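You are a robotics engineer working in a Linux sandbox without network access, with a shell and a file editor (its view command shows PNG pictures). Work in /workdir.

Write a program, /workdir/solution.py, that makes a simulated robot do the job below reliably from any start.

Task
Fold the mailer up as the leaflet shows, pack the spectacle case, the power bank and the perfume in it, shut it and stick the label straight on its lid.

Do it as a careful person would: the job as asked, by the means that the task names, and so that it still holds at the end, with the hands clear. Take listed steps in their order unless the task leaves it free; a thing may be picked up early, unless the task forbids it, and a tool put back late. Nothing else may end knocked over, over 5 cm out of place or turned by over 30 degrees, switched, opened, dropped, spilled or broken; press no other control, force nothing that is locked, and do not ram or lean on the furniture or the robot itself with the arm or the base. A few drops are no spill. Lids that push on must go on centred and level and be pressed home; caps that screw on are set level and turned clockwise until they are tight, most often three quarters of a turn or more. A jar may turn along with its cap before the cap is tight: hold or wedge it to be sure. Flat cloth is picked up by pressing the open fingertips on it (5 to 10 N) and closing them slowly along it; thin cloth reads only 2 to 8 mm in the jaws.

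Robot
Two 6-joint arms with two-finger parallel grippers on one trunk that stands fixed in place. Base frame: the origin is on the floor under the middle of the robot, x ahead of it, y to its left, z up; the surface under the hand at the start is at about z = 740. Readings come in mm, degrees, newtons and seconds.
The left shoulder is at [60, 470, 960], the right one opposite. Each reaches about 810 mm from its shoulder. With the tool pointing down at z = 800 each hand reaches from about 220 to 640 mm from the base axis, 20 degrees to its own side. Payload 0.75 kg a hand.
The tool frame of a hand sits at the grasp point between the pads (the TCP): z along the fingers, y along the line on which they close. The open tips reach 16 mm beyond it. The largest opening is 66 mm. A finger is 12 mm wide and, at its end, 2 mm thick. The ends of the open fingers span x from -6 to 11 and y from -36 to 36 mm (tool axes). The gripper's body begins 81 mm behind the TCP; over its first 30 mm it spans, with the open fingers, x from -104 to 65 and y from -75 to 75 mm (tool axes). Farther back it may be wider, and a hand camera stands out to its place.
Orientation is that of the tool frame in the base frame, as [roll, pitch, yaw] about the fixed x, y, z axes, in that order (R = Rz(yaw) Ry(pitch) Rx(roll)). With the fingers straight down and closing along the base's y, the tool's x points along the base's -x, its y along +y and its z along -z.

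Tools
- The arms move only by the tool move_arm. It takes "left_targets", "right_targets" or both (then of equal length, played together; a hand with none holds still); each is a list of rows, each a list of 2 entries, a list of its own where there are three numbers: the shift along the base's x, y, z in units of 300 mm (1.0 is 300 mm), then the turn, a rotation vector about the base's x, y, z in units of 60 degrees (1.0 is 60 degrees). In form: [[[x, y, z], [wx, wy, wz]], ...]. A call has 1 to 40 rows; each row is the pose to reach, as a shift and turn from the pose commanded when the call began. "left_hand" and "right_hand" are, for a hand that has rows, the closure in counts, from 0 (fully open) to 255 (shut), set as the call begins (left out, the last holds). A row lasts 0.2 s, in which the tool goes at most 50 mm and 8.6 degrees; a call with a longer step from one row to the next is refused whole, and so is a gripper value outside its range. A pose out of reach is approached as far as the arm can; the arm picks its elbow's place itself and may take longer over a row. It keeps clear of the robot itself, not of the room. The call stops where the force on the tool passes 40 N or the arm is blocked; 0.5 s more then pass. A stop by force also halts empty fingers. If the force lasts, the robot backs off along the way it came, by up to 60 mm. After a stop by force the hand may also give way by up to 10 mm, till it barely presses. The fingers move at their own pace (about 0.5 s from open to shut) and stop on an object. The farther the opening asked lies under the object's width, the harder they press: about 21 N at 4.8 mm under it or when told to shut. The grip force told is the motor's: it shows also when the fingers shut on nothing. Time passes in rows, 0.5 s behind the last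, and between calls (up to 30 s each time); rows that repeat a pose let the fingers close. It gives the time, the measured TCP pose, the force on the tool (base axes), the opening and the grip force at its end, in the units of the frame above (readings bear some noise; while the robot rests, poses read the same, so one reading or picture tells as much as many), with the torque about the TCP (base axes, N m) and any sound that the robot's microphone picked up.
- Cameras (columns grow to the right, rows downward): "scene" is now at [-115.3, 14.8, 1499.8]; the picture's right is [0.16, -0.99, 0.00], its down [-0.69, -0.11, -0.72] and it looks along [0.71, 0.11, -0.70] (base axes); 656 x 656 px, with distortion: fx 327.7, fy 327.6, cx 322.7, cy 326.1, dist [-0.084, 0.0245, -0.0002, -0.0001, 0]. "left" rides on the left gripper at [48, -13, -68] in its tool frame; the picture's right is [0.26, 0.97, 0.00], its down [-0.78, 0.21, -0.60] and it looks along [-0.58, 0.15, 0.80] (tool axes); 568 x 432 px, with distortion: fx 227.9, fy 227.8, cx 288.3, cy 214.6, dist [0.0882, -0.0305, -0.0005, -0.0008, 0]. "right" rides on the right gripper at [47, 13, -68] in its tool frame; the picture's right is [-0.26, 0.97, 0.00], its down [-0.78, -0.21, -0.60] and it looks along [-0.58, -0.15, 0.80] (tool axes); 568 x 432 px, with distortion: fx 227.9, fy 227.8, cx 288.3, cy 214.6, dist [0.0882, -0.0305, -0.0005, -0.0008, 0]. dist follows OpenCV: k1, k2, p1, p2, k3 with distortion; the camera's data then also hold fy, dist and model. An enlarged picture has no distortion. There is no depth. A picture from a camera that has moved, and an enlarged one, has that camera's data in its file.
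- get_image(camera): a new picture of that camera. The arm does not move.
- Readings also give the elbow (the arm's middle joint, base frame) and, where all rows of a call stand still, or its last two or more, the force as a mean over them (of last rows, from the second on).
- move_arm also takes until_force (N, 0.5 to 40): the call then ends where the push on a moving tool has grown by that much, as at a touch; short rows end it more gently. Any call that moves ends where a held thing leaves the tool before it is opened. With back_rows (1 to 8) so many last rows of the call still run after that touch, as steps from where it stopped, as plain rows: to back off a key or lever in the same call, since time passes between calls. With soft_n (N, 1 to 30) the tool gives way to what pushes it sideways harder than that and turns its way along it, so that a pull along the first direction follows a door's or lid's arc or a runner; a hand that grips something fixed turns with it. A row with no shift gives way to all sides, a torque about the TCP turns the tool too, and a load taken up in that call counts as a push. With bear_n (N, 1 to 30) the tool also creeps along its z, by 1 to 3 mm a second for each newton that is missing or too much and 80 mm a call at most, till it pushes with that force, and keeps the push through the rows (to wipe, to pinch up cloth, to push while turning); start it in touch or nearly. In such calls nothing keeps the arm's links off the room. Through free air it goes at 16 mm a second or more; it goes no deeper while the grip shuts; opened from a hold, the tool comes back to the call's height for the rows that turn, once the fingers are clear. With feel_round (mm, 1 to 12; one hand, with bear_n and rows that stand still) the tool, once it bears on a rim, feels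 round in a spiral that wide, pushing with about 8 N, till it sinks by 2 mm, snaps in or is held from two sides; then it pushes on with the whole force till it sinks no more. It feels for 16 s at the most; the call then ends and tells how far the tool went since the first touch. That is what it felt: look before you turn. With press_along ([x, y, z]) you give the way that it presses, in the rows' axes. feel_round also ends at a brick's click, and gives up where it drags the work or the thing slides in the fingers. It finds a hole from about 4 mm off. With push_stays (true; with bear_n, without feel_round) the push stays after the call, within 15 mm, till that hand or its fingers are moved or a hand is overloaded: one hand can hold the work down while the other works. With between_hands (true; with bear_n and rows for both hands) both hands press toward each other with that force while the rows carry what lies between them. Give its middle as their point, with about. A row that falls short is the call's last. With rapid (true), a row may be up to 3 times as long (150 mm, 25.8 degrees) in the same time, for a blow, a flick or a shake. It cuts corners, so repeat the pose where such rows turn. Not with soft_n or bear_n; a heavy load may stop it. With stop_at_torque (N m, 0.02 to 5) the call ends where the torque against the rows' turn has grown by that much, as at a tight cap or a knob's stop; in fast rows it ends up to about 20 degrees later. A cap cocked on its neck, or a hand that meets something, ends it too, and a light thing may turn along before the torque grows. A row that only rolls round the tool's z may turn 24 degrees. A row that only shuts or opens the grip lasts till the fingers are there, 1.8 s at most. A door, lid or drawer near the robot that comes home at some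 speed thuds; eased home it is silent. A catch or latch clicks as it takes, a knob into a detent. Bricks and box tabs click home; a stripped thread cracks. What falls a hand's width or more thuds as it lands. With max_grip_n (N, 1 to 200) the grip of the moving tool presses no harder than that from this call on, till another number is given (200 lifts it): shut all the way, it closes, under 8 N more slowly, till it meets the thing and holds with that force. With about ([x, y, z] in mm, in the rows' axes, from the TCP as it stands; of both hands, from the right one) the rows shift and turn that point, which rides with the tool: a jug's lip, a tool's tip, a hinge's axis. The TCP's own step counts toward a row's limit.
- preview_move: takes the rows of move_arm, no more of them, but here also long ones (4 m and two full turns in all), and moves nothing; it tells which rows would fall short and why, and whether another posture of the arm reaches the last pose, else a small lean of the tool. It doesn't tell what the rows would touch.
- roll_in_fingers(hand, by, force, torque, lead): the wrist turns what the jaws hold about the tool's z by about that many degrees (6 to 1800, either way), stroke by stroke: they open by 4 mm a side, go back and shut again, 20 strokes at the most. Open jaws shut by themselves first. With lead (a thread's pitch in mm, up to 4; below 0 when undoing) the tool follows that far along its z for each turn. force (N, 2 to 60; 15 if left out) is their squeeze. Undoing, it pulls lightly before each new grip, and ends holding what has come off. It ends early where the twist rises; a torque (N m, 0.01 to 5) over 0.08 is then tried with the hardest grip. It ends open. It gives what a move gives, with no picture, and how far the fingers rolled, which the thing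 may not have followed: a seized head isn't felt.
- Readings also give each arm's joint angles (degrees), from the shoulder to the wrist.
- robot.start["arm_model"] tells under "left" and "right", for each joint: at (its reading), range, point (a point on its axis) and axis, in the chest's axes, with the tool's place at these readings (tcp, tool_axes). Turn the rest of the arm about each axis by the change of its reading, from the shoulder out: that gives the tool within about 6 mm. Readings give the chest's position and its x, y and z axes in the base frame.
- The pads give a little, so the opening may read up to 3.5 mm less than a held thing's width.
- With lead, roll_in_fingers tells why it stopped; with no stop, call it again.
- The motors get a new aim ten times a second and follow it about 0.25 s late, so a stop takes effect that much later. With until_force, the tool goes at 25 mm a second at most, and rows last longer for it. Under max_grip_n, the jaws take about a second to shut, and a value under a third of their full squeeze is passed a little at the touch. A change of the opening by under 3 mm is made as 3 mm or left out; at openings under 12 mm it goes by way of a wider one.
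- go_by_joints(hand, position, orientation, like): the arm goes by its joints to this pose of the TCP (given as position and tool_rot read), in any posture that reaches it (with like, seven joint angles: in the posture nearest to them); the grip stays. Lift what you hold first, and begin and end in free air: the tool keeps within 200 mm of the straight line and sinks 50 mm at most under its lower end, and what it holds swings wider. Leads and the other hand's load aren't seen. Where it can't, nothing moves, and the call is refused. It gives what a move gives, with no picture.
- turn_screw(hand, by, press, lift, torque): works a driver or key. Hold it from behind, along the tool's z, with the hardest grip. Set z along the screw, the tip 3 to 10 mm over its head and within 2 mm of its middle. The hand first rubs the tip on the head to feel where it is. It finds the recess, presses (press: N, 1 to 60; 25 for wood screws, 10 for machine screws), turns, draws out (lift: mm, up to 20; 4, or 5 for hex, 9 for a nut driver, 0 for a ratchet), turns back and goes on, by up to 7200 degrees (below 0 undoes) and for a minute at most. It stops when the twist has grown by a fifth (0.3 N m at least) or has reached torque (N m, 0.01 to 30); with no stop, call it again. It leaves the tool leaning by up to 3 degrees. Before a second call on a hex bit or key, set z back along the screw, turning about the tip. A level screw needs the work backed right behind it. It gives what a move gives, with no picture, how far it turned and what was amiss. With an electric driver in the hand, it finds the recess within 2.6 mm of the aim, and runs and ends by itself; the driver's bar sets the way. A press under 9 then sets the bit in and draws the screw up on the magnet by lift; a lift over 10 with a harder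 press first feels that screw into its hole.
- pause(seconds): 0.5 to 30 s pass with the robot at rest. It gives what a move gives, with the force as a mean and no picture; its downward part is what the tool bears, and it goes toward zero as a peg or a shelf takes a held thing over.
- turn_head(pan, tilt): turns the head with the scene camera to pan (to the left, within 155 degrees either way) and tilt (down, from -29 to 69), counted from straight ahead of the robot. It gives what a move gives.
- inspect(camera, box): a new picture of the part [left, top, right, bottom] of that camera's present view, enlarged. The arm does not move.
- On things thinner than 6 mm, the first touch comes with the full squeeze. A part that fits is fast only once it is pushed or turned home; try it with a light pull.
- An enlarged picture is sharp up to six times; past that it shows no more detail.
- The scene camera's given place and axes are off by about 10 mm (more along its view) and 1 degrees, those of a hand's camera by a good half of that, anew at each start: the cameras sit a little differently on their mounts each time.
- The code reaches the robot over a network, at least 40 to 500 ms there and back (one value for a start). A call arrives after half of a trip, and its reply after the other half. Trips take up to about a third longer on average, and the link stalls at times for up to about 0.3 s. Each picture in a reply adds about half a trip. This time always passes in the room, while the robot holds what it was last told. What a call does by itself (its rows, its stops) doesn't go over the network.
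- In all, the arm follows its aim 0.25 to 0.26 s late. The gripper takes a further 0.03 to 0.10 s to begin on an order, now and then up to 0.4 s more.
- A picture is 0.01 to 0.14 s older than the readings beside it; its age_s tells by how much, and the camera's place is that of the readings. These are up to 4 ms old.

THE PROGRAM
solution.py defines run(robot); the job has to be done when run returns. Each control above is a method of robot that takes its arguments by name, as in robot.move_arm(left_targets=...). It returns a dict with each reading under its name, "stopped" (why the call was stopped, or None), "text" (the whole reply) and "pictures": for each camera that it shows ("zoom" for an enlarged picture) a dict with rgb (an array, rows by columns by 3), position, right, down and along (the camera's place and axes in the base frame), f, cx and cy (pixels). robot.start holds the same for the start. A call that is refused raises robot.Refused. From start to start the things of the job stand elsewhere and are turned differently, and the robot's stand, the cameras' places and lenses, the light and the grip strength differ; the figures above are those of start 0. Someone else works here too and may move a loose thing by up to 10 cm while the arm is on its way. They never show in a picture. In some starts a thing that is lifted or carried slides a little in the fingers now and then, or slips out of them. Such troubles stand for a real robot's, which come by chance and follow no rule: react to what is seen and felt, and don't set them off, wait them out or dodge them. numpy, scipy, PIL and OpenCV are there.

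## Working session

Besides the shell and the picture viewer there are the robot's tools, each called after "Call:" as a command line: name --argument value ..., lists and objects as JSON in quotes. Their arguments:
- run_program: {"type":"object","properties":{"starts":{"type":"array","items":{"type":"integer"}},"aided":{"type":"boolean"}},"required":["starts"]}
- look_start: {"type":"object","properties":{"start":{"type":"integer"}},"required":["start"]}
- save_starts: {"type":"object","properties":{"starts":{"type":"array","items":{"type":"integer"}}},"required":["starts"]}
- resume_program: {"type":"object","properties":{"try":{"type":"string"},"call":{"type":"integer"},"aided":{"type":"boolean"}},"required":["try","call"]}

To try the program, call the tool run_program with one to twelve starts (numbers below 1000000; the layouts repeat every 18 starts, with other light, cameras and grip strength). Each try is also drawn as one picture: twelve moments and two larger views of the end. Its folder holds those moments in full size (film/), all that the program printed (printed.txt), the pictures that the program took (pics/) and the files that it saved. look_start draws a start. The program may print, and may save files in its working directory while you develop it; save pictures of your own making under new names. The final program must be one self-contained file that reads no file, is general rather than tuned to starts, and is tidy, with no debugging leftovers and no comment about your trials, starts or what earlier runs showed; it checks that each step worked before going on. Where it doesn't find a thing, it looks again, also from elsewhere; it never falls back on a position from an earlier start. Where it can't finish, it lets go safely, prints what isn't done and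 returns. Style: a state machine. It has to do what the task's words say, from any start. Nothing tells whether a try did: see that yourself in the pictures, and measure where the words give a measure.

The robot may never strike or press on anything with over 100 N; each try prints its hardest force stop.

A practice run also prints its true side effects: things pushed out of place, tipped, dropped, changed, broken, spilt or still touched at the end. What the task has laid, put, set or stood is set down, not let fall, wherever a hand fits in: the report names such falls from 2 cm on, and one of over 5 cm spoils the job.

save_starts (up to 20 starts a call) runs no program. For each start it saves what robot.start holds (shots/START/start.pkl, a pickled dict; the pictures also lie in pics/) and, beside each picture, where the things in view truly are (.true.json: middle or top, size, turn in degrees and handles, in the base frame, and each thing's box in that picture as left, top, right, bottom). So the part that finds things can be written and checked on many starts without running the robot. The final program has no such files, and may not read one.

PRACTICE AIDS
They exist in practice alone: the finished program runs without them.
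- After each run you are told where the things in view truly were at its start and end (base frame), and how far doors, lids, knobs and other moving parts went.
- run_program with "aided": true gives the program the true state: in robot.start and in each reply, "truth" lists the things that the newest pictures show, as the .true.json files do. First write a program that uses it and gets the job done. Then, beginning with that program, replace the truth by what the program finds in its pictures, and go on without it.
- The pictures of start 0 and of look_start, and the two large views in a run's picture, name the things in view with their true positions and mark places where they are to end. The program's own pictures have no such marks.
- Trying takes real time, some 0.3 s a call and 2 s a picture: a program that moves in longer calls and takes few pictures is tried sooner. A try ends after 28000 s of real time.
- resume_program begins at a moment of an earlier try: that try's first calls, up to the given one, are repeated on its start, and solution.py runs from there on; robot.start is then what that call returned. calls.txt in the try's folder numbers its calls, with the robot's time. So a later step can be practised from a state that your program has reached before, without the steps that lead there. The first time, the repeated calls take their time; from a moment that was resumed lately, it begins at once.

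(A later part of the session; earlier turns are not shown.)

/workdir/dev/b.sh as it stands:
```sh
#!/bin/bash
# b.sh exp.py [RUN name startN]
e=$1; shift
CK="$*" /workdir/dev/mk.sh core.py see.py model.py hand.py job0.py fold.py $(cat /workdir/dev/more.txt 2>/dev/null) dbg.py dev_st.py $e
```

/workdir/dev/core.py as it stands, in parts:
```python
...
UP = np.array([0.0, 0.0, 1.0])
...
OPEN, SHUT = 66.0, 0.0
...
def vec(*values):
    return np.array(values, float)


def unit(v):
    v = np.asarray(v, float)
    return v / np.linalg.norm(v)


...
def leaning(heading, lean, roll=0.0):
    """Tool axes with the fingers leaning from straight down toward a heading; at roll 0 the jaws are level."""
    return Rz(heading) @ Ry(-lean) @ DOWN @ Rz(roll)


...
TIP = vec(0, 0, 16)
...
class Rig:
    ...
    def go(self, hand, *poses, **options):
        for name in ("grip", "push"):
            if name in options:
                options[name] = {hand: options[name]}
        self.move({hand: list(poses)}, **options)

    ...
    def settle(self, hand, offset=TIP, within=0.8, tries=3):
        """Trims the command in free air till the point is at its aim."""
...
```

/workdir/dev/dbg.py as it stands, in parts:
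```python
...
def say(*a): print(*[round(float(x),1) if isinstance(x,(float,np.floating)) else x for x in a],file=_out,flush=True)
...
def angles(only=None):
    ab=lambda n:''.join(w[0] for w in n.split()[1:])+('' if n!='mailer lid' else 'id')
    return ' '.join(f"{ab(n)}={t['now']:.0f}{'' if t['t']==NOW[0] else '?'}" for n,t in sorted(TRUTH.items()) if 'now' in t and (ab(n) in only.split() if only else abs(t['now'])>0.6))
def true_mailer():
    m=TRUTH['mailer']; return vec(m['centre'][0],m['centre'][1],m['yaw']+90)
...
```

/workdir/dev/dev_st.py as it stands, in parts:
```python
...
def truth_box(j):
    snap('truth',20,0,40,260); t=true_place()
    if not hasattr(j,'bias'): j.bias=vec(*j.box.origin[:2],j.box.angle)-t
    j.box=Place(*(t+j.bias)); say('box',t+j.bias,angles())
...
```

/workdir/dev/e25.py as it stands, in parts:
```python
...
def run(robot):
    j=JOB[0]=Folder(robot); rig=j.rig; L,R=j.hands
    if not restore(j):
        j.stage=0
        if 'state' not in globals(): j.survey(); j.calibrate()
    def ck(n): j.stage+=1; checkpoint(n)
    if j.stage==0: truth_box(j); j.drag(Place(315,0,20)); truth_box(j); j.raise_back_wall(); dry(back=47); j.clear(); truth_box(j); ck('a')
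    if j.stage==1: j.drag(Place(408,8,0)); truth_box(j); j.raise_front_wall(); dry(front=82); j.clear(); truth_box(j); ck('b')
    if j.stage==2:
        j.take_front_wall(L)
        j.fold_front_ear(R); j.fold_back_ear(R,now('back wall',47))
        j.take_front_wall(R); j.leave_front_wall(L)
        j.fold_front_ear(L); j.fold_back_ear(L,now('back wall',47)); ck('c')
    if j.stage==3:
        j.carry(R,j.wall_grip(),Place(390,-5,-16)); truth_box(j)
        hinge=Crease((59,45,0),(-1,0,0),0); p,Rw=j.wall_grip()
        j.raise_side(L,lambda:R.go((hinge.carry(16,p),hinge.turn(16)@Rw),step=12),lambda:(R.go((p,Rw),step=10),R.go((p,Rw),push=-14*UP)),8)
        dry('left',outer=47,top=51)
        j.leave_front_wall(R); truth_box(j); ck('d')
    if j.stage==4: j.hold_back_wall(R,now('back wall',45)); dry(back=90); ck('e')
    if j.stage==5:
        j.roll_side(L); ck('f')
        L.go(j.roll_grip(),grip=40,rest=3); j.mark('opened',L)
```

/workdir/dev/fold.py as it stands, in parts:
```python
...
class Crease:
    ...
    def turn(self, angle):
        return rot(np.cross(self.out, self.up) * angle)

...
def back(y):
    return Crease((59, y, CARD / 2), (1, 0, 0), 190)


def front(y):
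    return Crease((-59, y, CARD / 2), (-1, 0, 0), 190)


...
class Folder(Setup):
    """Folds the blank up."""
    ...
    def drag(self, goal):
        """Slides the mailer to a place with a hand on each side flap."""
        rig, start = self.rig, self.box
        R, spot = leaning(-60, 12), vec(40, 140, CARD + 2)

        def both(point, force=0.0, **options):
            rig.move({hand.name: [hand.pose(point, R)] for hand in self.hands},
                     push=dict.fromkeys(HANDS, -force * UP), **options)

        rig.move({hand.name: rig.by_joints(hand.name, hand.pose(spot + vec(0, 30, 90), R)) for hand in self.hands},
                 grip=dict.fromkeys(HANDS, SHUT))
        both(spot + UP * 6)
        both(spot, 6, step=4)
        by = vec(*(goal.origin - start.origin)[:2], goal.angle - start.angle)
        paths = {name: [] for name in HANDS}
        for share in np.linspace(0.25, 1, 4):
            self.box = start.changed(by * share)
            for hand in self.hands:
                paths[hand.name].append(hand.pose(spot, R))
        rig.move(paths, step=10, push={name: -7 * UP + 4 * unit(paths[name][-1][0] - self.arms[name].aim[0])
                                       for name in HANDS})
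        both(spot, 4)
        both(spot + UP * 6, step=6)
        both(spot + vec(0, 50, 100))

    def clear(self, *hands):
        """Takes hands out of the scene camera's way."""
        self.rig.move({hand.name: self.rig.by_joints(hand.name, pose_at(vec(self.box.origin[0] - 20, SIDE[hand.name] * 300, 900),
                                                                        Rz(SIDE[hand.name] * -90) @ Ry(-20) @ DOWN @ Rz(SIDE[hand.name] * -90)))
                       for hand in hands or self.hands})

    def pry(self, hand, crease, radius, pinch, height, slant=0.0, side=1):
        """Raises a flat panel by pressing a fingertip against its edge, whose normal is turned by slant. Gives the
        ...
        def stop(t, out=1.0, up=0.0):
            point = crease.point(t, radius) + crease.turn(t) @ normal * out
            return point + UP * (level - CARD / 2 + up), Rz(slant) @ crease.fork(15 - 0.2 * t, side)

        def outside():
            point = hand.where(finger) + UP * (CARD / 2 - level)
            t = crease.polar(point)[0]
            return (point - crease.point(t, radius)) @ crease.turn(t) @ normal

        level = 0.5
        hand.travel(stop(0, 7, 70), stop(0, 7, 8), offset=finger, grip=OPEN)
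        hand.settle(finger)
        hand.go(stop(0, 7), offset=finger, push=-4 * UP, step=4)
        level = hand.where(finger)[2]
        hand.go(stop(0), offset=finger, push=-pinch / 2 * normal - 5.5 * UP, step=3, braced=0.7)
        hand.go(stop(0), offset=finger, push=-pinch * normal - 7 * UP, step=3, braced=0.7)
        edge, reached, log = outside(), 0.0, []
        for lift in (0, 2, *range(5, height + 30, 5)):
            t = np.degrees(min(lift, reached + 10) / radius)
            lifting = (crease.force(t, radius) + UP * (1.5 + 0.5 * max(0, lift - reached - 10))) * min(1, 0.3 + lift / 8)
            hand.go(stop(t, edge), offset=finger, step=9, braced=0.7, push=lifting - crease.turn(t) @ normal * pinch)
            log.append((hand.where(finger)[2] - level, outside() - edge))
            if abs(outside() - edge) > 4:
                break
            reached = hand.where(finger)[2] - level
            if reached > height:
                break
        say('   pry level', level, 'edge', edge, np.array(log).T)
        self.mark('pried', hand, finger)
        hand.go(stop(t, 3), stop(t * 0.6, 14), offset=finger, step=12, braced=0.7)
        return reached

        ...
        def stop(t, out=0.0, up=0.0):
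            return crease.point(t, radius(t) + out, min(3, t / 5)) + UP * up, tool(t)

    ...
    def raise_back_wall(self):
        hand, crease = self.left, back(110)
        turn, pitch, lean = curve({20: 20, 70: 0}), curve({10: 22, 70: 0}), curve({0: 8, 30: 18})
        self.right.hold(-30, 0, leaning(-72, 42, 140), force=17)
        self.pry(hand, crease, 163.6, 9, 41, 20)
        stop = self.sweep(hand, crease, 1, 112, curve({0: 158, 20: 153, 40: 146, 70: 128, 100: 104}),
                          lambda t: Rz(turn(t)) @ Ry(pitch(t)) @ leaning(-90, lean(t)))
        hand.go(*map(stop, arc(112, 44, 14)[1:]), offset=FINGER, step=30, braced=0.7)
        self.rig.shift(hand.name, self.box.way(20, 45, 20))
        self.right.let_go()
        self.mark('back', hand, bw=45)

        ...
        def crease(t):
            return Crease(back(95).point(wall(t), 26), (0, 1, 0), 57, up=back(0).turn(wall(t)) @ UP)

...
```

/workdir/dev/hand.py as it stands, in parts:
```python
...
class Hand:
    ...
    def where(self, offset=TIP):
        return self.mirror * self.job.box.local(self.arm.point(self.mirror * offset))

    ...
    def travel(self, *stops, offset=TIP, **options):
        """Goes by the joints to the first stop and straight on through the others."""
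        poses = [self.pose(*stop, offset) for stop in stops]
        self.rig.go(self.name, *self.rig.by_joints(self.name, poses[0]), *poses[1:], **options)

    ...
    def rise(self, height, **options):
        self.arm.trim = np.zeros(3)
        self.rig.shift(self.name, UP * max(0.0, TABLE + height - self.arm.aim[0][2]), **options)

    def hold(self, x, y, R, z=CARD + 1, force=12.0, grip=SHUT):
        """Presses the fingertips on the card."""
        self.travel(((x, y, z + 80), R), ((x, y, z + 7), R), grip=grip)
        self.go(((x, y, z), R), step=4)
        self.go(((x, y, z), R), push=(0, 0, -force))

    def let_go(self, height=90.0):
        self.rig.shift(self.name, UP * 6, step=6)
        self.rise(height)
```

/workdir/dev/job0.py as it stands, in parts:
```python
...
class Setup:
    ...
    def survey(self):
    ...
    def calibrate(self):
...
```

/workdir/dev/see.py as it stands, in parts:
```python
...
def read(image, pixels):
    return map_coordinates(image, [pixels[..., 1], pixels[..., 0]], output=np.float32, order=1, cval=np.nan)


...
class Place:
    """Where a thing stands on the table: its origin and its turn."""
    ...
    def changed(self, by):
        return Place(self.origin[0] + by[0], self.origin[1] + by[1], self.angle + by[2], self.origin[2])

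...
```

Call:
run_program --starts '[8,7]' --aided true

```text
start 8: the program ran to its end; ended at 150 s after 74 calls; force stops 0; side effects: none; picture: runs/037_start8/film.png
truly, at the start (base frame, mm): mailer middle [331.0, 29.0, 741.0], turned -85.0 degrees; spectacle case middle [365.0, 404.0, 753.0], turned -94.0 degrees; mailer inside top [335.0, 29.0, 743.0], turned -85.0 degrees; power bank middle [522.0, 293.0, 750.0], turned -154.0 degrees; perfume middle [411.0, 292.0, 753.0], turned -17.0 degrees; label middle [397.0, -391.0, 815.0], turned -86.0 degrees; mailer left inner wall middle [315.0, 227.0, 741.0], turned to 0.0 degrees (shut 90.0, open 0.0); mailer right front ear middle [251.0, -99.0, 741.0], turned to -0.0 degrees (shut 90.0, open 0.0); mailer right outer wall middle [341.0, -101.0, 741.0], turned to -0.0 degrees (shut 90.0, open 0.0); mailer left wall top middle [318.0, 193.0, 741.0], turned to 0.0 degrees (shut 90.0, open 0.0); mailer front wall middle [241.0, 21.0, 741.0], turned to 0.0 degrees (shut 90.0, open 0.0); mailer left back ear middle [410.0, 156.0, 741.0], turned to 0.0 degrees (shut 90.0, open 0.0); mailer right wall top middle [343.0, -136.0, 741.0], turned to 0.0 degrees (shut 90.0, open 0.0); mailer left lid wing middle [501.0, 153.0, 741.0], turned to 0.0 degrees (shut 90.0, open 0.0); mailer right inner wall middle [346.0, -170.0, 741.0], turned to 0.0 degrees (shut 90.0, open 0.0); mailer left outer wall middle [320.0, 158.0, 741.0], turned to -0.0 degrees (shut 90.0, open 0.0)
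truly, at the end (base frame, mm): mailer middle [315.0, 3.0, 742.0], turned -73.0 degrees; spectacle case middle [365.0, 404.0, 753.0], turned -94.0 degrees; mailer inside top [319.0, 5.0, 743.0], turned -73.0 degrees; power bank middle [522.0, 293.0, 750.0], turned -154.0 degrees; perfume middle [411.0, 292.0, 753.0], turned -17.0 degrees; label middle [397.0, -391.0, 815.0], turned -86.0 degrees; mailer front wall middle [229.0, -23.0, 742.0], turned to 0.2 degrees (shut 90.0, open 0.0); mailer left lid wing middle [455.0, 161.0, 748.0], turned to 1.3 degrees (shut 90.0, open 0.0); mailer right outer wall middle [353.0, -121.0, 742.0], turned to 0.0 degrees (shut 90.0, open 0.0); mailer back wall middle [402.0, 30.0, 742.0], turned to 1.5 degrees (shut 90.0, open 0.0); mailer right front ear middle [266.0, -139.0, 742.0], turned to 0.0 degrees (shut 90.0, open 0.0); mailer left back ear middle [365.0, 145.0, 742.0], turned to -0.0 degrees (shut 90.0, open 0.0); mailer left front ear middle [195.0, 93.0, 742.0], turned to 0.0 degrees (shut 90.0, open 0.0); mailer left outer wall middle [278.0, 128.0, 742.0], turned to -0.0 degrees (shut 90.0, open 0.0); mailer right back ear middle [436.0, -87.0, 742.0], turned to 0.0 degrees (shut 90.0, open 0.0); mailer left wall top middle [267.0, 161.0, 742.0], turned to 0.2 degrees (shut 90.0, open 0.0)
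truly, parts that move: mailer left inner wall turns from 90 (shut) to 0 (open) degrees: 0 at the start, 0 to 0 on the way, -0 at the end; mailer right front ear turns from 90 (shut) to 0 (open) degrees: -0 at the start, -0 to -0 on the way, 0 at the end; mailer right outer wall turns from 90 (shut) to 0 (open) degrees: -0 at the start, -0 to 0.1 on the way, 0 at the end; mailer left wall top turns from 90 (shut) to 0 (open) degrees: 0 at the start, 0 to 0.3 on the way, 0.2 at the end; mailer front wall turns from 90 (shut) to 0 (open) degrees: 0 at the start, 0 to 0.2 on the way, 0.2 at the end; mailer left back ear turns from 90 (shut) to 0 (open) degrees: 0 at the start, 0 to 0 on the way, -0 at the end; mailer right wall top turns from 90 (shut) to 0 (open) degrees: 0 at the start, 0 to 0.3 on the way, 0.3 at the end; mailer left lid wing turns from 90 (shut) to 0 (open) degrees: 0 at the start, 0 to 1.3 on the way, 1.3 at the end

start 7: the program ran to its end; ended at 118 s after 59 calls; force stops 0; side effects: lp box is still touched; picture: runs/037_start7/film.png
truly, at the start (base frame, mm): mailer middle [281.0, 89.0, 741.0], turned -102.0 degrees; spectacle case middle [409.0, 370.0, 753.0], turned 28.0 degrees; mailer inside top [285.0, 88.0, 743.0], turned -102.0 degrees; power bank middle [546.0, 279.0, 750.0], turned -176.0 degrees; perfume middle [550.0, 370.0, 753.0], turned -109.0 degrees; label middle [240.0, -293.0, 815.0], turned -127.0 degrees; mailer left inner wall middle [323.0, 283.0, 741.0], turned to 0.0 degrees (shut 90.0, open 0.0); mailer left wall top middle [315.0, 250.0, 741.0], turned to 0.0 degrees (shut 90.0, open 0.0); mailer right outer wall middle [253.0, -38.0, 741.0], turned to -0.0 degrees (shut 90.0, open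 0.0); mailer right back ear middle [343.0, -49.0, 741.0], turned to 0.0 degrees (shut 90.0, open 0.0); mailer right wall top middle [246.0, -73.0, 741.0], turned to 0.0 degrees (shut 90.0, open 0.0); mailer left outer wall middle [308.0, 216.0, 741.0], turned to -0.0 degrees (shut 90.0, open 0.0); mailer right inner wall middle [239.0, -106.0, 741.0], turned to 0.0 degrees (shut 90.0, open 0.0); mailer left front ear middle [219.0, 226.0, 741.0], turned to -0.0 degrees (shut 90.0, open 0.0); mailer back wall middle [369.0, 70.0, 741.0], turned to -0.0 degrees (shut 90.0, open 0.0); mailer left back ear middle [393.0, 188.0, 741.0], turned to 0.0 degrees (shut 90.0, open 0.0)
truly, at the end (base frame, mm): mailer middle [311.0, 4.0, 741.0], turned -75.0 degrees; spectacle case middle [409.0, 370.0, 753.0], turned 28.0 degrees; mailer inside top [315.0, 5.0, 743.0], turned -75.0 degrees; power bank middle [546.0, 279.0, 750.0], turned -176.0 degrees; perfume middle [550.0, 370.0, 753.0], turned -109.0 degrees; label middle [240.0, -293.0, 815.0], turned -127.0 degrees; mailer front wall middle [223.0, -19.0, 742.0], turned to 0.0 degrees (shut 90.0, open 0.0); mailer right front ear middle [256.0, -136.0, 742.0], turned to 0.0 degrees (shut 90.0, open 0.0); mailer left inner wall middle [260.0, 196.0, 742.0], turned to -0.0 degrees (shut 90.0, open 0.0); mailer right outer wall middle [344.0, -122.0, 742.0], turned to 0.0 degrees (shut 90.0, open 0.0); mailer left wall top middle [268.0, 163.0, 742.0], turned to 0.5 degrees (shut 90.0, open 0.0); mailer back wall middle [398.0, 27.0, 742.0], turned to 0.0 degrees (shut 90.0, open 0.0); mailer left outer wall middle [277.0, 130.0, 742.0], turned to 0.0 degrees (shut 90.0, open 0.0); mailer left front ear middle [193.0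, 98.0, 742.0], turned to 0.0 degrees (shut 90.0, open 0.0); mailer left back ear middle [366.0, 144.0, 742.0], turned to 0.0 degrees (shut 90.0, open 0.0); mailer right wall top middle [353.0, -155.0, 742.0], turned to 0.2 degrees (shut 90.0, open 0.0)
truly, parts that move: mailer left inner wall turns from 90 (shut) to 0 (open) degrees: 0 at the start, 0 to 0 on the way, -0 at the end; mailer left wall top turns from 90 (shut) to 0 (open) degrees: 0 at the start, 0 to 0.5 on the way, 0.5 at the end; mailer right outer wall turns from 90 (shut) to 0 (open) degrees: -0 at the start, -0 to -0 on the way, 0 at the end; mailer right back ear turns from 90 (shut) to 0 (open) degrees: 0 at the start, 0 to 0 on the way, 0 at the end; mailer right wall top turns from 90 (shut) to 0 (open) degrees: 0 at the start, 0 to 0.2 on the way, 0.2 at the end; mailer left outer wall turns from 90 (shut) to 0 (open) degrees: -0 at the start, -0.1 to -0 on the way, 0 at the end; mailer right inner wall turns from 90 (shut) to 0 (open) degrees: 0 at the start, 0 to 0 on the way, -0 at the end; mailer left front ear turns from 90 (shut) to 0 (open) degrees: -0 at the start, -0 to -0 on the way, 0 at the end
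```

```bash
cd /workdir/dev; cat o.sh; cat v.py; ./o.sh
```

```text
#!/bin/bash
# show out.txt of newest run(s)
n=$(ls /workdir/runs | tail -1 | cut -c1-3); for d in /workdir/runs/${1:-$n}_*; do echo "# $d"; cat $d/out.txt; done
import sys,pickle,glob,numpy as np,cv2
from PIL import Image
sys.path.insert(0,'/workdir/dev')
def load(run):
    d=glob.glob(f'/workdir/runs/{int(run):03d}_*')[0]
    return pickle.load(open(d+'/log.pkl','rb'))
def sheet(ims,cols,w,out,names=None):
    T=[]
    for i,im in enumerate(ims):
        im=cv2.resize(np.ascontiguousarray(im),(w,int(im.shape[0]*w/im.shape[1])),interpolation=cv2.INTER_AREA)
        if names: cv2.putText(im,str(names[i]),(3,14),cv2.FONT_HERSHEY_SIMPLEX,0.5,(255,255,0),1,cv2.LINE_AA)
        T.append(im)
    rows=[]
    for i in range(0,len(T),cols):
        r=T[i:i+cols]; h=max(t.shape[0] for t in r)
        r=[np.pad(t,((0,h-t.shape[0]),(0,0),(0,0))) for t in r]+[np.zeros((h,w,3),np.uint8)]*(cols-len(r))
        rows.append(np.hstack(r))
    Image.fromarray(np.vstack(rows)).save(out)
if __name__=='__main__':
    L=load(sys.argv[1]); cols=int(sys.argv[2]); w=int(sys.argv[3])
    idx=eval(sys.argv[4]) if len(sys.argv)>4 else range(len(L))
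    sheet([L[i]['pic']['rgb'] for i in idx],cols,w,'/workdir/pics/v.png',[f"{i} {L[i]['name']}" for i in idx])
    print(len(L))
# /workdir/runs/037_start7
cal [1.6 0.6 1.2 1.6 0.8 1.9 0.7 1.5 0.7 0.8 1.2 6.2 1.2 1.1 0.7 1.9 0.7 0.9] [279.6  88.1 740. ] -12.1 [281.  89. -12.]
box [279.6  88.1 -12.1] 
box [309.6   4.1  14.4] 
   TEXT 59 right hand out of reach, approached as far as the arm can: row 4 (row 4: the arm would meet the robot's body; short by 7.0 mm and 1.0 degrees)
TROUBLE a hand fell short of its way
real 101 robot 118.0 calls 59
# /workdir/runs/037_start8
cal [1.  0.7 0.7 0.7 1.3 1.1 1.9 0.7 0.4 0.5 0.7 1.2 2.2 1.3 1.9 0.6 0.4] [334.3  30.8 740. ] 5.3 [331.  29.   5.]
box [334.3  30.8   5.3] 
box [320.3   6.8  17.2] 
   pry level 2.2 edge 6.6 [[ 5.3]
 [-4.9]]
swept l [ 17.  108.3  95.8] F [ 1.3 -4.1 -1.2] g 65.8 bw=1 llw=1? [316.   4.  17.] t 0
back l [151.3 147.4 122.6] F [ 2.1 -2.4 -2. ] g 65.8 bw=2 llw=1 lid=3? [315.   3.  17.] t 0
TROUBLE mailer back wall is 1.5
real 144 robot 149.6 calls 74
```

```bash
cd /workdir/dev; python3 - <<'E'
s=open('fold.py').read()
def rep(a,b):
    global s
    assert s.count(a)==1,(a,s.count(a)); s=s.replace(a,b)
rep("self.right.hold(-30, 0, leaning(-72, 42, 140), force=17)","self.right.hold(-30, -5, leaning(-82, 40, 165), force=16)")
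a=s.index("        level = 0.5\n"); b=s.index("        say('   pry level'")
s=s[:a]+'''        level, log = 0.5, []
        hand.travel(stop(0, 7, 70), stop(0, 7, 8), offset=finger, grip=OPEN)
        hand.settle(finger)
        hand.go(stop(0, 7), offset=finger, push=-4 * UP, step=4)
        level, edge = hand.where(finger)[2], outside()
        log.append((level, edge))
        for force in (4, 8, 12, 16):
            hand.go(stop(0, 0), offset=finger, push=-force * normal - (3.5 + force / 5) * UP, step=3, braced=0.7)
            edge, before = outside(), edge
            log.append((hand.where(finger)[2], edge))
            if force > 4 and edge < 3.5 and before - edge < 0.8:
                break
        level, reached = min(level, hand.where(finger)[2]), 0.0
        for lift in (0, 2, *range(5, height + 30, 5)):
            t = np.degrees(min(lift, reached + 10) / radius)
            lifting = (crease.force(t, radius) + UP * (1.5 + 0.5 * max(0, lift - reached - 10))) * min(1, lift / 6)
            hand.go(stop(t, edge), offset=finger, step=9, braced=0.7, push=lifting - crease.turn(t) @ normal * pinch)
            log.append((hand.where(finger)[2], outside()))
            if outside() < edge - 4:
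                break
            reached = hand.where(finger)[2] - level
            if reached > height:
                break
'''+s[b:]
rep("say('   pry level', level, 'edge', edge, np.array(log).T)","say('   pry', ' '.join(f'{z:.1f}/{o:.1f}' for z, o in log))")
open('fold.py','w').write(s)
E
cat > e26.py <<'E'
@guarded
def run(robot):
    j=JOB[0]=Folder(robot); rig=j.rig; L,R=j.hands
    j.survey(); j.calibrate()
    def mark(tag,h,off=TIP,**k):
        j.robot.get_image(camera='scene'); say('      ->',angles('bw lid llw fw'),true_mailer())
    j.mark=mark
    truth_box(j); j.drag(Place(315,0,20)); truth_box(j)
    R.hold(-30, -5, leaning(-82, 40, 165), force=16)
    for d in (0,-2,2,0):
        truth_box(j); j.pry(L,back(110),163.6+d,9,14,20); L.rise(60)
    R.let_go(); j.clear(); truth_box(j); j.drag(Place(405,8,0)); truth_box(j)
    R.hold(34, 35, leaning(-90, 40, -135), force=18)
    for d in (0,-2,2,0):
        truth_box(j); j.pry(L,front(-25),62.5+d,12,8,side=-1); L.rise(60)
E
./b.sh e26.py
```

```text
(no output)
```

Call:
run_program --starts '[8,11,13]' --aided true

```text
start 8: the program ran to its end; ended at 314 s after 201 calls; force stops 0; side effects: lp box is still touched; picture: runs/038_start8/film.png
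truly, at the start (base frame, mm): mailer middle [331.0, 29.0, 741.0], turned -85.0 degrees; spectacle case middle [365.0, 404.0, 753.0], turned -94.0 degrees; mailer inside top [335.0, 29.0, 743.0], turned -85.0 degrees; power bank middle [522.0, 293.0, 750.0], turned -154.0 degrees; perfume middle [411.0, 292.0, 753.0], turned -17.0 degrees; label middle [397.0, -391.0, 815.0], turned -86.0 degrees; mailer left inner wall middle [315.0, 227.0, 741.0], turned to 0.0 degrees (shut 90.0, open 0.0); mailer right front ear middle [251.0, -99.0, 741.0], turned to -0.0 degrees (shut 90.0, open 0.0); mailer right outer wall middle [341.0, -101.0, 741.0], turned to -0.0 degrees (shut 90.0, open 0.0); mailer left wall top middle [318.0, 193.0, 741.0], turned to 0.0 degrees (shut 90.0, open 0.0); mailer front wall middle [241.0, 21.0, 741.0], turned to 0.0 degrees (shut 90.0, open 0.0); mailer left back ear middle [410.0, 156.0, 741.0], turned to 0.0 degrees (shut 90.0, open 0.0); mailer right wall top middle [343.0, -136.0, 741.0], turned to 0.0 degrees (shut 90.0, open 0.0); mailer left lid wing middle [501.0, 153.0, 741.0], turned to 0.0 degrees (shut 90.0, open 0.0); mailer right inner wall middle [346.0, -170.0, 741.0], turned to 0.0 degrees (shut 90.0, open 0.0); mailer left outer wall middle [320.0, 158.0, 741.0], turned to -0.0 degrees (shut 90.0, open 0.0)
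truly, at the end (base frame, mm): mailer middle [392.0, -1.0, 741.0], turned -86.0 degrees; spectacle case middle [365.0, 404.0, 753.0], turned -94.0 degrees; mailer inside top [396.0, -1.0, 743.0], turned -86.0 degrees; power bank middle [522.0, 293.0, 750.0], turned -154.0 degrees; perfume middle [411.0, 292.0, 753.0], turned -17.0 degrees; label middle [397.0, -391.0, 815.0], turned -86.0 degrees; mailer front wall middle [302.0, -7.0, 742.0], turned to -0.0 degrees (shut 90.0, open 0.0); mailer back wall middle [482.0, 5.0, 742.0], turned to 0.0 degrees (shut 90.0, open 0.0); mailer right outer wall middle [400.0, -131.0, 741.0], turned to 0.0 degrees (shut 90.0, open 0.0); mailer right back ear middle [488.0, -116.0, 742.0], turned to 0.0 degrees (shut 90.0, open 0.0); mailer right front ear middle [310.0, -128.0, 742.0], turned to 0.0 degrees (shut 90.0, open 0.0); mailer lid middle [571.0, 10.0, 742.0], turned to -0.0 degrees (shut 90.0, open 0.0); mailer right inner wall middle [404.0, -200.0, 742.0], turned to -0.0 degrees (shut 90.0, open 0.0); mailer left front ear middle [295.0, 114.0, 742.0], turned to 0.0 degrees (shut 90.0, open 0.0); mailer right lid wing middle [579.0, -100.0, 742.0], turned to 0.1 degrees (shut 90.0, open 0.0); mailer left back ear middle [473.0, 126.0, 742.0], turned to 0.0 degrees (shut 90.0, open 0.0)
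truly, parts that move: mailer left inner wall turns from 90 (shut) to 0 (open) degrees: 0 at the start, 0 to 0 on the way, -0 at the end; mailer right front ear turns from 90 (shut) to 0 (open) degrees: -0 at the start, -0 to -0 on the way, 0 at the end; mailer right outer wall turns from 90 (shut) to 0 (open) degrees: -0 at the start, -0 to -0 on the way, 0 at the end; mailer left wall top turns from 90 (shut) to 0 (open) degrees: 0 at the start, 0 to 0.3 on the way, 0.3 at the end; mailer front wall turns from 90 (shut) to 0 (open) degrees: 0 at the start, 0 to 11.4 on the way, -0 at the end; mailer left back ear turns from 90 (shut) to 0 (open) degrees: 0 at the start, 0 to 0 on the way, 0 at the end; mailer right wall top turns from 90 (shut) to 0 (open) degrees: 0 at the start, 0 to 0.3 on the way, 0.2 at the end; mailer left lid wing turns from 90 (shut) to 0 (open) degrees: 0 at the start, 0 to 3.2 on the way, 0 at the end

start 11: the program ran to its end; ended at 249 s after 202 calls; force stops 0; side effects: lp box is still touched; picture: runs/038_start11/film.png
truly, at the start (base frame, mm): mailer middle [349.0, 44.0, 741.0], turned -104.0 degrees; spectacle case middle [306.0, 334.0, 753.0], turned -75.0 degrees; mailer inside top [353.0, 43.0, 743.0], turned -104.0 degrees; power bank middle [323.0, 476.0, 750.0], turned -71.0 degrees; perfume middle [502.0, 343.0, 753.0], turned 135.0 degrees; label middle [390.0, -415.0, 815.0], turned -93.0 degrees; mailer left inner wall middle [398.0, 237.0, 741.0], turned to 0.0 degrees (shut 90.0, open 0.0); mailer right front ear middle [232.0, -51.0, 741.0], turned to -0.0 degrees (shut 90.0, open 0.0); mailer left wall top middle [390.0, 204.0, 741.0], turned to 0.0 degrees (shut 90.0, open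 0.0); mailer right outer wall middle [317.0, -82.0, 741.0], turned to -0.0 degrees (shut 90.0, open 0.0); mailer left front ear middle [293.0, 183.0, 741.0], turned to -0.0 degrees (shut 90.0, open 0.0); mailer right wall top middle [308.0, -116.0, 741.0], turned to 0.0 degrees (shut 90.0, open 0.0); mailer front wall middle [261.0, 66.0, 741.0], turned to 0.0 degrees (shut 90.0, open 0.0); mailer left outer wall middle [381.0, 170.0, 741.0], turned to -0.0 degrees (shut 90.0, open 0.0); mailer right inner wall middle [300.0, -149.0, 741.0], turned to 0.0 degrees (shut 90.0, open 0.0); mailer right back ear middle [405.0, -96.0, 741.0], turned to 0.0 degrees (shut 90.0, open 0.0)
truly, at the end (base frame, mm): mailer middle [398.0, 4.0, 741.0], turned -87.0 degrees; spectacle case middle [290.0, 335.0, 753.0], turned -88.0 degrees; mailer inside top [402.0, 5.0, 743.0], turned -87.0 degrees; power bank middle [323.0, 476.0, 750.0], turned -71.0 degrees; perfume middle [502.0, 343.0, 753.0], turned 135.0 degrees; label middle [390.0, -415.0, 815.0], turned -93.0 degrees; mailer front wall middle [308.0, 0.0, 742.0], turned to 0.6 degrees (shut 90.0, open 0.0); mailer back wall middle [489.0, 8.0, 741.0], turned to -0.0 degrees (shut 90.0, open 0.0); mailer right outer wall middle [404.0, -125.0, 741.0], turned to -0.0 degrees (shut 90.0, open 0.0); mailer right back ear middle [493.0, -113.0, 742.0], turned to 0.0 degrees (shut 90.0, open 0.0); mailer right front ear middle [315.0, -121.0, 742.0], turned to 0.0 degrees (shut 90.0, open 0.0); mailer right wall top middle [406.0, -160.0, 742.0], turned to 0.3 degrees (shut 90.0, open 0.0); mailer left front ear middle [304.0, 122.0, 742.0], turned to 0.0 degrees (shut 90.0, open 0.0); mailer lid middle [578.0, 12.0, 741.0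], turned to 0.0 degrees (shut 90.0, open 0.0); mailer right inner wall middle [407.0, -195.0, 742.0], turned to -0.0 degrees (shut 90.0, open 0.0); mailer right lid wing middle [583.0, -98.0, 742.0], turned to 0.0 degrees (shut 90.0, open 0.0)
truly, parts that move: mailer left inner wall turns from 90 (shut) to 0 (open) degrees: 0 at the start, 0 to 0 on the way, -0 at the end; mailer right front ear turns from 90 (shut) to 0 (open) degrees: -0 at the start, -0 to -0 on the way, 0 at the end; mailer left wall top turns from 90 (shut) to 0 (open) degrees: 0 at the start, 0 to 0.3 on the way, 0.3 at the end; mailer right outer wall turns from 90 (shut) to 0 (open) degrees: -0 at the start, -0 to -0 on the way, -0 at the end; mailer left front ear turns from 90 (shut) to 0 (open) degrees: -0 at the start, -0 to -0 on the way, 0 at the end; mailer right wall top turns from 90 (shut) to 0 (open) degrees: 0 at the start, 0 to 0.3 on the way, 0.3 at the end; mailer front wall turns from 90 (shut) to 0 (open) degrees: 0 at the start, 0 to 9.6 on the way, 0.6 at the end; mailer left outer wall turns from 90 (shut) to 0 (open) degrees: -0 at the start, -0 to -0 on the way, 0 at the end

start 13: the program ran to its end; ended at 261 s after 193 calls; force stops 0; side effects: lp box is still touched; picture: runs/038_start13/film.png
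truly, at the start (base frame, mm): mailer middle [326.0, -34.0, 741.0], turned -72.0 degrees; spectacle case middle [337.0, 348.0, 753.0], turned 132.0 degrees; mailer inside top [330.0, -32.0, 743.0], turned -72.0 degrees; power bank middle [473.0, 287.0, 750.0], turned -10.0 degrees; perfume middle [461.0, 374.0, 753.0], turned 42.0 degrees; label middle [500.0, -374.0, 815.0], turned -80.0 degrees; mailer left back ear middle [373.0, 110.0, 741.0], turned to 0.0 degrees (shut 90.0, open 0.0); mailer left inner wall middle [263.0, 155.0, 741.0], turned to 0.0 degrees (shut 90.0, open 0.0); mailer left wall top middle [274.0, 123.0, 741.0], turned to 0.0 degrees (shut 90.0, open 0.0); mailer left lid wing middle [462.0, 128.0, 741.0], turned to 0.0 degrees (shut 90.0, open 0.0); mailer left outer wall middle [285.0, 90.0, 741.0], turned to -0.0 degrees (shut 90.0, open 0.0); mailer right outer wall middle [368.0, -157.0, 741.0], turned to -0.0 degrees (shut 90.0, open 0.0); mailer back wall middle [413.0, -5.0, 741.0], turned to -0.0 degrees (shut 90.0, open 0.0); mailer front wall middle [241.0, -62.0, 741.0], turned to 0.0 degrees (shut 90.0, open 0.0); mailer right back ear middle [449.0, -120.0, 741.0], turned to 0.0 degrees (shut 90.0, open 0.0); mailer right wall top middle [379.0, -190.0, 741.0], turned to 0.0 degrees (shut 90.0, open 0.0)
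truly, at the end (base frame, mm): mailer middle [395.0, 0.0, 741.0], turned -86.0 degrees; spectacle case middle [337.0, 348.0, 753.0], turned 132.0 degrees; mailer inside top [399.0, 0.0, 743.0], turned -86.0 degrees; power bank middle [473.0, 287.0, 750.0], turned -10.0 degrees; label middle [500.0, -374.0, 815.0], turned -80.0 degrees; mailer front wall middle [304.0, -6.0, 742.0], turned to 0.0 degrees (shut 90.0, open 0.0); mailer back wall middle [485.0, 6.0, 741.0], turned to -0.0 degrees (shut 90.0, open 0.0); mailer right outer wall middle [403.0, -130.0, 742.0], turned to 0.0 degrees (shut 90.0, open 0.0); mailer right back ear middle [491.0, -115.0, 742.0], turned to 0.0 degrees (shut 90.0, open 0.0); mailer right front ear middle [313.0, -127.0, 742.0], turned to 0.0 degrees (shut 90.0, open 0.0); mailer right wall top middle [405.0, -165.0, 742.0], turned to 0.2 degrees (shut 90.0, open 0.0); mailer lid middle [574.0, 11.0, 741.0], turned to 0.0 degrees (shut 90.0, open 0.0); mailer left front ear middle [298.0, 115.0, 742.0], turned to 0.0 degrees (shut 90.0, open 0.0); mailer right inner wall middle [408.0, -199.0, 742.0], turned to -0.0 degrees (shut 90.0, open 0.0); mailer right lid wing middle [582.0, -99.0, 742.0], turned to 0.0 degrees (shut 90.0, open 0.0); mailer left back ear middle [476.0, 126.0, 742.0], turned to 0.0 degrees (shut 90.0, open 0.0)
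truly, parts that move: mailer left back ear turns from 90 (shut) to 0 (open) degrees: 0 at the start, 0 to 0 on the way, 0 at the end; mailer left inner wall turns from 90 (shut) to 0 (open) degrees: 0 at the start, 0 to 0 on the way, -0 at the end; mailer left wall top turns from 90 (shut) to 0 (open) degrees: 0 at the start, 0 to 0.2 on the way, 0.2 at the end; mailer left lid wing turns from 90 (shut) to 0 (open) degrees: 0 at the start, 0 to 2.5 on the way, 0.7 at the end; mailer left outer wall turns from 90 (shut) to 0 (open) degrees: -0 at the start, -0 to -0 on the way, 0 at the end; mailer right outer wall turns from 90 (shut) to 0 (open) degrees: -0 at the start, -0 to -0 on the way, 0 at the end; mailer back wall turns from 90 (shut) to 0 (open) degrees: -0 at the start, -0 to 3.2 on the way, -0 at the end; mailer front wall turns from 90 (shut) to 0 (open) degrees: 0 at the start, 0 to 10.9 on the way, 0 at the end
```

```bash
cd /workdir/dev; ./o.sh | grep -v "^box" | cut -c1-200
```

```text
# /workdir/runs/038_start11
cal [0.5 0.7 1.4 0.7 1.7 0.7 0.5 1.6 0.8 0.7 0.8 1.1 1.  2.4 0.5 0.4] [351.4  45.1 740. ] -14.3 [349.  44. -14.]
   pry 2.5/6.5 2.8/-0.9 2.7/-1.1 2.8/-1.3 2.9/-1.3 3.1/-1.3 8.3/-1.4 14.6/-1.7 18.2/-2.2
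      -> bw=3 fw=0 llw=3 lid=3 [322.   7.  15.]
   pry 2.7/7.5 2.7/3.0 2.5/0.1 2.4/-0.0 4.9/-3.7 5.2/-4.0 6.0/-4.0 11.6/-3.8 15.2/-4.0 19.8/-4.8
      -> bw=4 fw=0 llw=4 lid=3 [318.   3.  15.]
   pry 2.4/6.8 2.8/4.1 2.6/-3.1 2.5/-3.5 2.9/-5.3 2.9/-5.5 3.1/-5.6 8.7/-6.2 13.0/-6.3 17.9/-6.3
      -> bw=3 fw=0 llw=3 lid=3 [316.   0.  15.]
   pry 2.5/5.9 2.4/5.1 2.8/-0.4 2.5/-0.4 3.1/-1.0 3.5/-1.2 4.5/-1.3 10.7/-1.2 14.0/-1.5 18.8/-1.5
      -> bw=4 fw=0 llw=4 lid=3 [316.   0.  15.]
   pry 1.9/7.3 2.3/5.3 2.5/3.0 2.6/1.6 2.6/1.3 2.6/1.4 2.7/1.5 5.7/1.3 10.4/1.5
      -> bw=0 fw=7 llw=1? lid=-0 [398.   5.   3.]
   pry 2.0/7.3 2.3/5.0 2.5/2.8 2.4/2.0 2.5/2.0 2.7/2.0 4.7/2.1 9.2/2.3 13.0/2.4
      -> bw=0 fw=10 llw=1? lid=-0 [398.   4.   3.]
   pry 1.9/8.3 2.3/6.3 2.4/4.8 2.3/-0.4 2.4/-0.7 2.6/-0.5 2.7/-0.4 4.9/-0.3 9.0/-0.5 12.8/-0.4
      -> bw=0 fw=10 llw=1? lid=-0 [398.   4.   3.]
   pry 2.1/7.2 2.6/5.7 2.3/0.3 2.4/-0.0 2.4/-0.0 2.6/0.1 5.4/0.2 11.0/0.3
      -> bw=0 fw=8 llw=1? lid=-0 [398.   4.   3.]
real 316 robot 249.4 calls 202
# /workdir/runs/038_start13
cal [2.1 0.9 0.7 1.2 1.  0.7 2.  0.7 0.8 1.  1.  1.1 1.7 0.6 1.6 0.8 0.5] [327.5 -33.6 740. ] 18.7 [326. -34.  18.]
   pry 3.2/7.2 3.3/4.8 3.3/0.4 3.3/0.0 8.3/-3.5 8.5/-3.6 8.7/-3.7 12.0/-3.6 18.0/-3.8
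      -> bw=3 fw=0 llw=2 lid=3 [314.  -7.  20.]
   pry 3.0/7.9 3.2/3.7 3.4/2.5 3.5/2.2 5.5/0.5 6.6/0.5 7.2/0.4 13.2/0.3 17.4/0.6
      -> bw=3 fw=0 llw=2 lid=2 [313.  -9.  20.]
   pry 2.8/7.7 3.2/5.8 2.8/0.3 3.1/-1.8 2.9/-11.7 2.7/-20.5
      -> bw=0 fw=0 llw=0 lid=0 [300. -25.  21.]
   pry 2.7/7.4 2.7/4.4 2.9/0.9 2.9/0.6 4.5/-5.2
      -> bw=0 fw=0 llw=1 lid=0 [295. -28.  20.]
   pry -0.0/7.4 -1.7/1.0 -1.8/0.8 -1.7/0.6 -0.4/0.6 1.7/0.6 7.1/0.7
      -> bw=0 fw=8 llw=1? lid=-0 [395.   1.   4.]
   pry -1.9/10.0 -1.7/6.5 -2.1/3.4 -2.1/3.2 -1.9/3.0 -1.5/3.2 1.1/3.1 5.7/3.3 9.8/3.4
      -> bw=0 fw=10 llw=1? lid=-0 [395.   0.   4.]
   pry -1.7/7.6 -1.6/-0.2 -1.7/-0.5 0.3/-0.9 0.5/-0.9 0.8/-0.9 5.5/-0.7 7.7/-0.6
      -> bw=0 fw=9 llw=1? lid=-0 [395.   0.   4.]
   pry -1.6/8.3 -1.7/1.9 -1.8/1.7 -1.6/1.4 -1.3/1.4 0.2/1.3 4.7/1.6 10.4/1.8
      -> bw=0 fw=11 llw=1? lid=-0 [395.   0.   4.]
real 315 robot 260.9 calls 193
# /workdir/runs/038_start8
cal [1.  0.9 0.5 0.6 0.9 1.  1.6 0.6 0.3 0.6 0.8 1.1 2.3 1.2 1.9 0.5 0.4] [334.1  30.9 740. ] 5.3 [331.  29.   5.]
   pry 2.8/7.2 3.4/5.2 3.1/-0.0 3.1/-0.4 4.2/-1.4 5.2/-1.4 5.3/-1.4 9.3/-1.7 15.0/-2.4 17.2/-3.8
      -> bw=3 fw=0 llw=3 lid=3 [316.   4.  17.]
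   pry 2.8/6.2 3.0/3.6 3.0/2.3 3.0/2.0 6.1/-1.3 6.2/-1.3 6.6/-1.3 12.3/-1.1 16.7/-1.5 22.5/-1.9
      -> bw=4 fw=0 llw=3 lid=4 [313.   1.  17.]
   pry 2.9/6.2 3.1/3.7 3.0/-2.3 3.0/-2.6 3.0/-2.8 3.2/-2.9 5.6/-3.3 9.1/-3.2 13.8/-3.4 19.3/-3.6
      -> bw=4 fw=0 llw=3 lid=3 [312.   0.  17.]
   pry 2.9/6.4 2.9/0.6 2.9/-0.2 3.2/-1.8 2.9/-20.1 2.9/-26.2
      -> bw=0 fw=0 llw=0 lid=-0 [296. -22.  19.]
   pry 0.3/7.9 0.1/-0.1 -0.1/-0.3 0.3/-0.7 1.4/-0.6 2.7/-0.6 6.6/-0.5 12.2/-0.4
      -> bw=0 fw=11 llw=0? lid=0 [392.  -1.   4.]
   pry 0.2/7.9 0.2/1.9 0.1/1.8 0.2/1.5 0.8/1.5 4.2/1.2 8.7/1.8
      -> bw=0 fw=8 llw=0? lid=-0 [392.  -1.   4.]
   pry -0.0/8.2 0.1/-0.7 0.0/-2.2 -0.0/-2.3 1.4/-2.6 1.9/-2.5 4.3/-2.6 7.5/-2.5 10.4/-2.3
      -> bw=0 fw=10 llw=0? lid=-0 [392.  -1.   4.]
   pry 0.2/7.5 -0.0/4.4 0.0/0.1 -0.1/-0.2 0.2/-0.5 0.2/-0.5 2.2/-0.5 4.6/-0.3 8.3/-0.5
      -> bw=0 fw=8 llw=0? lid=-0 [392.  -1.   4.]
real 376 robot 313.9 calls 201
```

```bash
cd /workdir/dev
python3 - <<'E'
s=open('fold.py').read()
def rep(a,b,n=1):
    global s
    assert s.count(a)==n,(a,s.count(a)); s=s.replace(a,b)
rep("leaning(-82, 40, 165), force=16)","leaning(-82, 40, 165), force=20)")
rep("self.pry(hand, crease, 163.6, 9, 41, 20)","self.pry(hand, crease, 163.6, 6, 41, 20)")
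rep('''        for force in (4, 8, 12, 16):
            hand.go(stop(0, 0), offset=finger, push=-force * normal - (3.5 + force / 5) * UP, step=3, braced=0.7)''','''        for force in (4, 7, 10, 13):
            hand.go(stop(0, 0), offset=finger, push=-force * normal - (3 + force / 6) * UP, step=3, braced=0.75)''')
rep("step=9, braced=0.7, push=lifting","step=9, braced=0.85, push=lifting")
rep("            self.box = start.changed(by * share)\n","            self.box = start.changed(by * [share, min(1, 2 * share), share])\n")
rep("by = vec(*(goal.origin - start.origin)[:2], goal.angle - start.angle)","by = vec(*(goal.origin - start.origin)[:2], goal.angle - start.angle)")
rep("-7 * UP + 4 * unit(","-7 * UP + 5 * unit(")
open('fold.py','w').write(s)
E
sed -i 's/Place(408,8,0)/Place(414,10,-2)/' e25.py; ./b.sh e25.py
```

```text
(no output)
```

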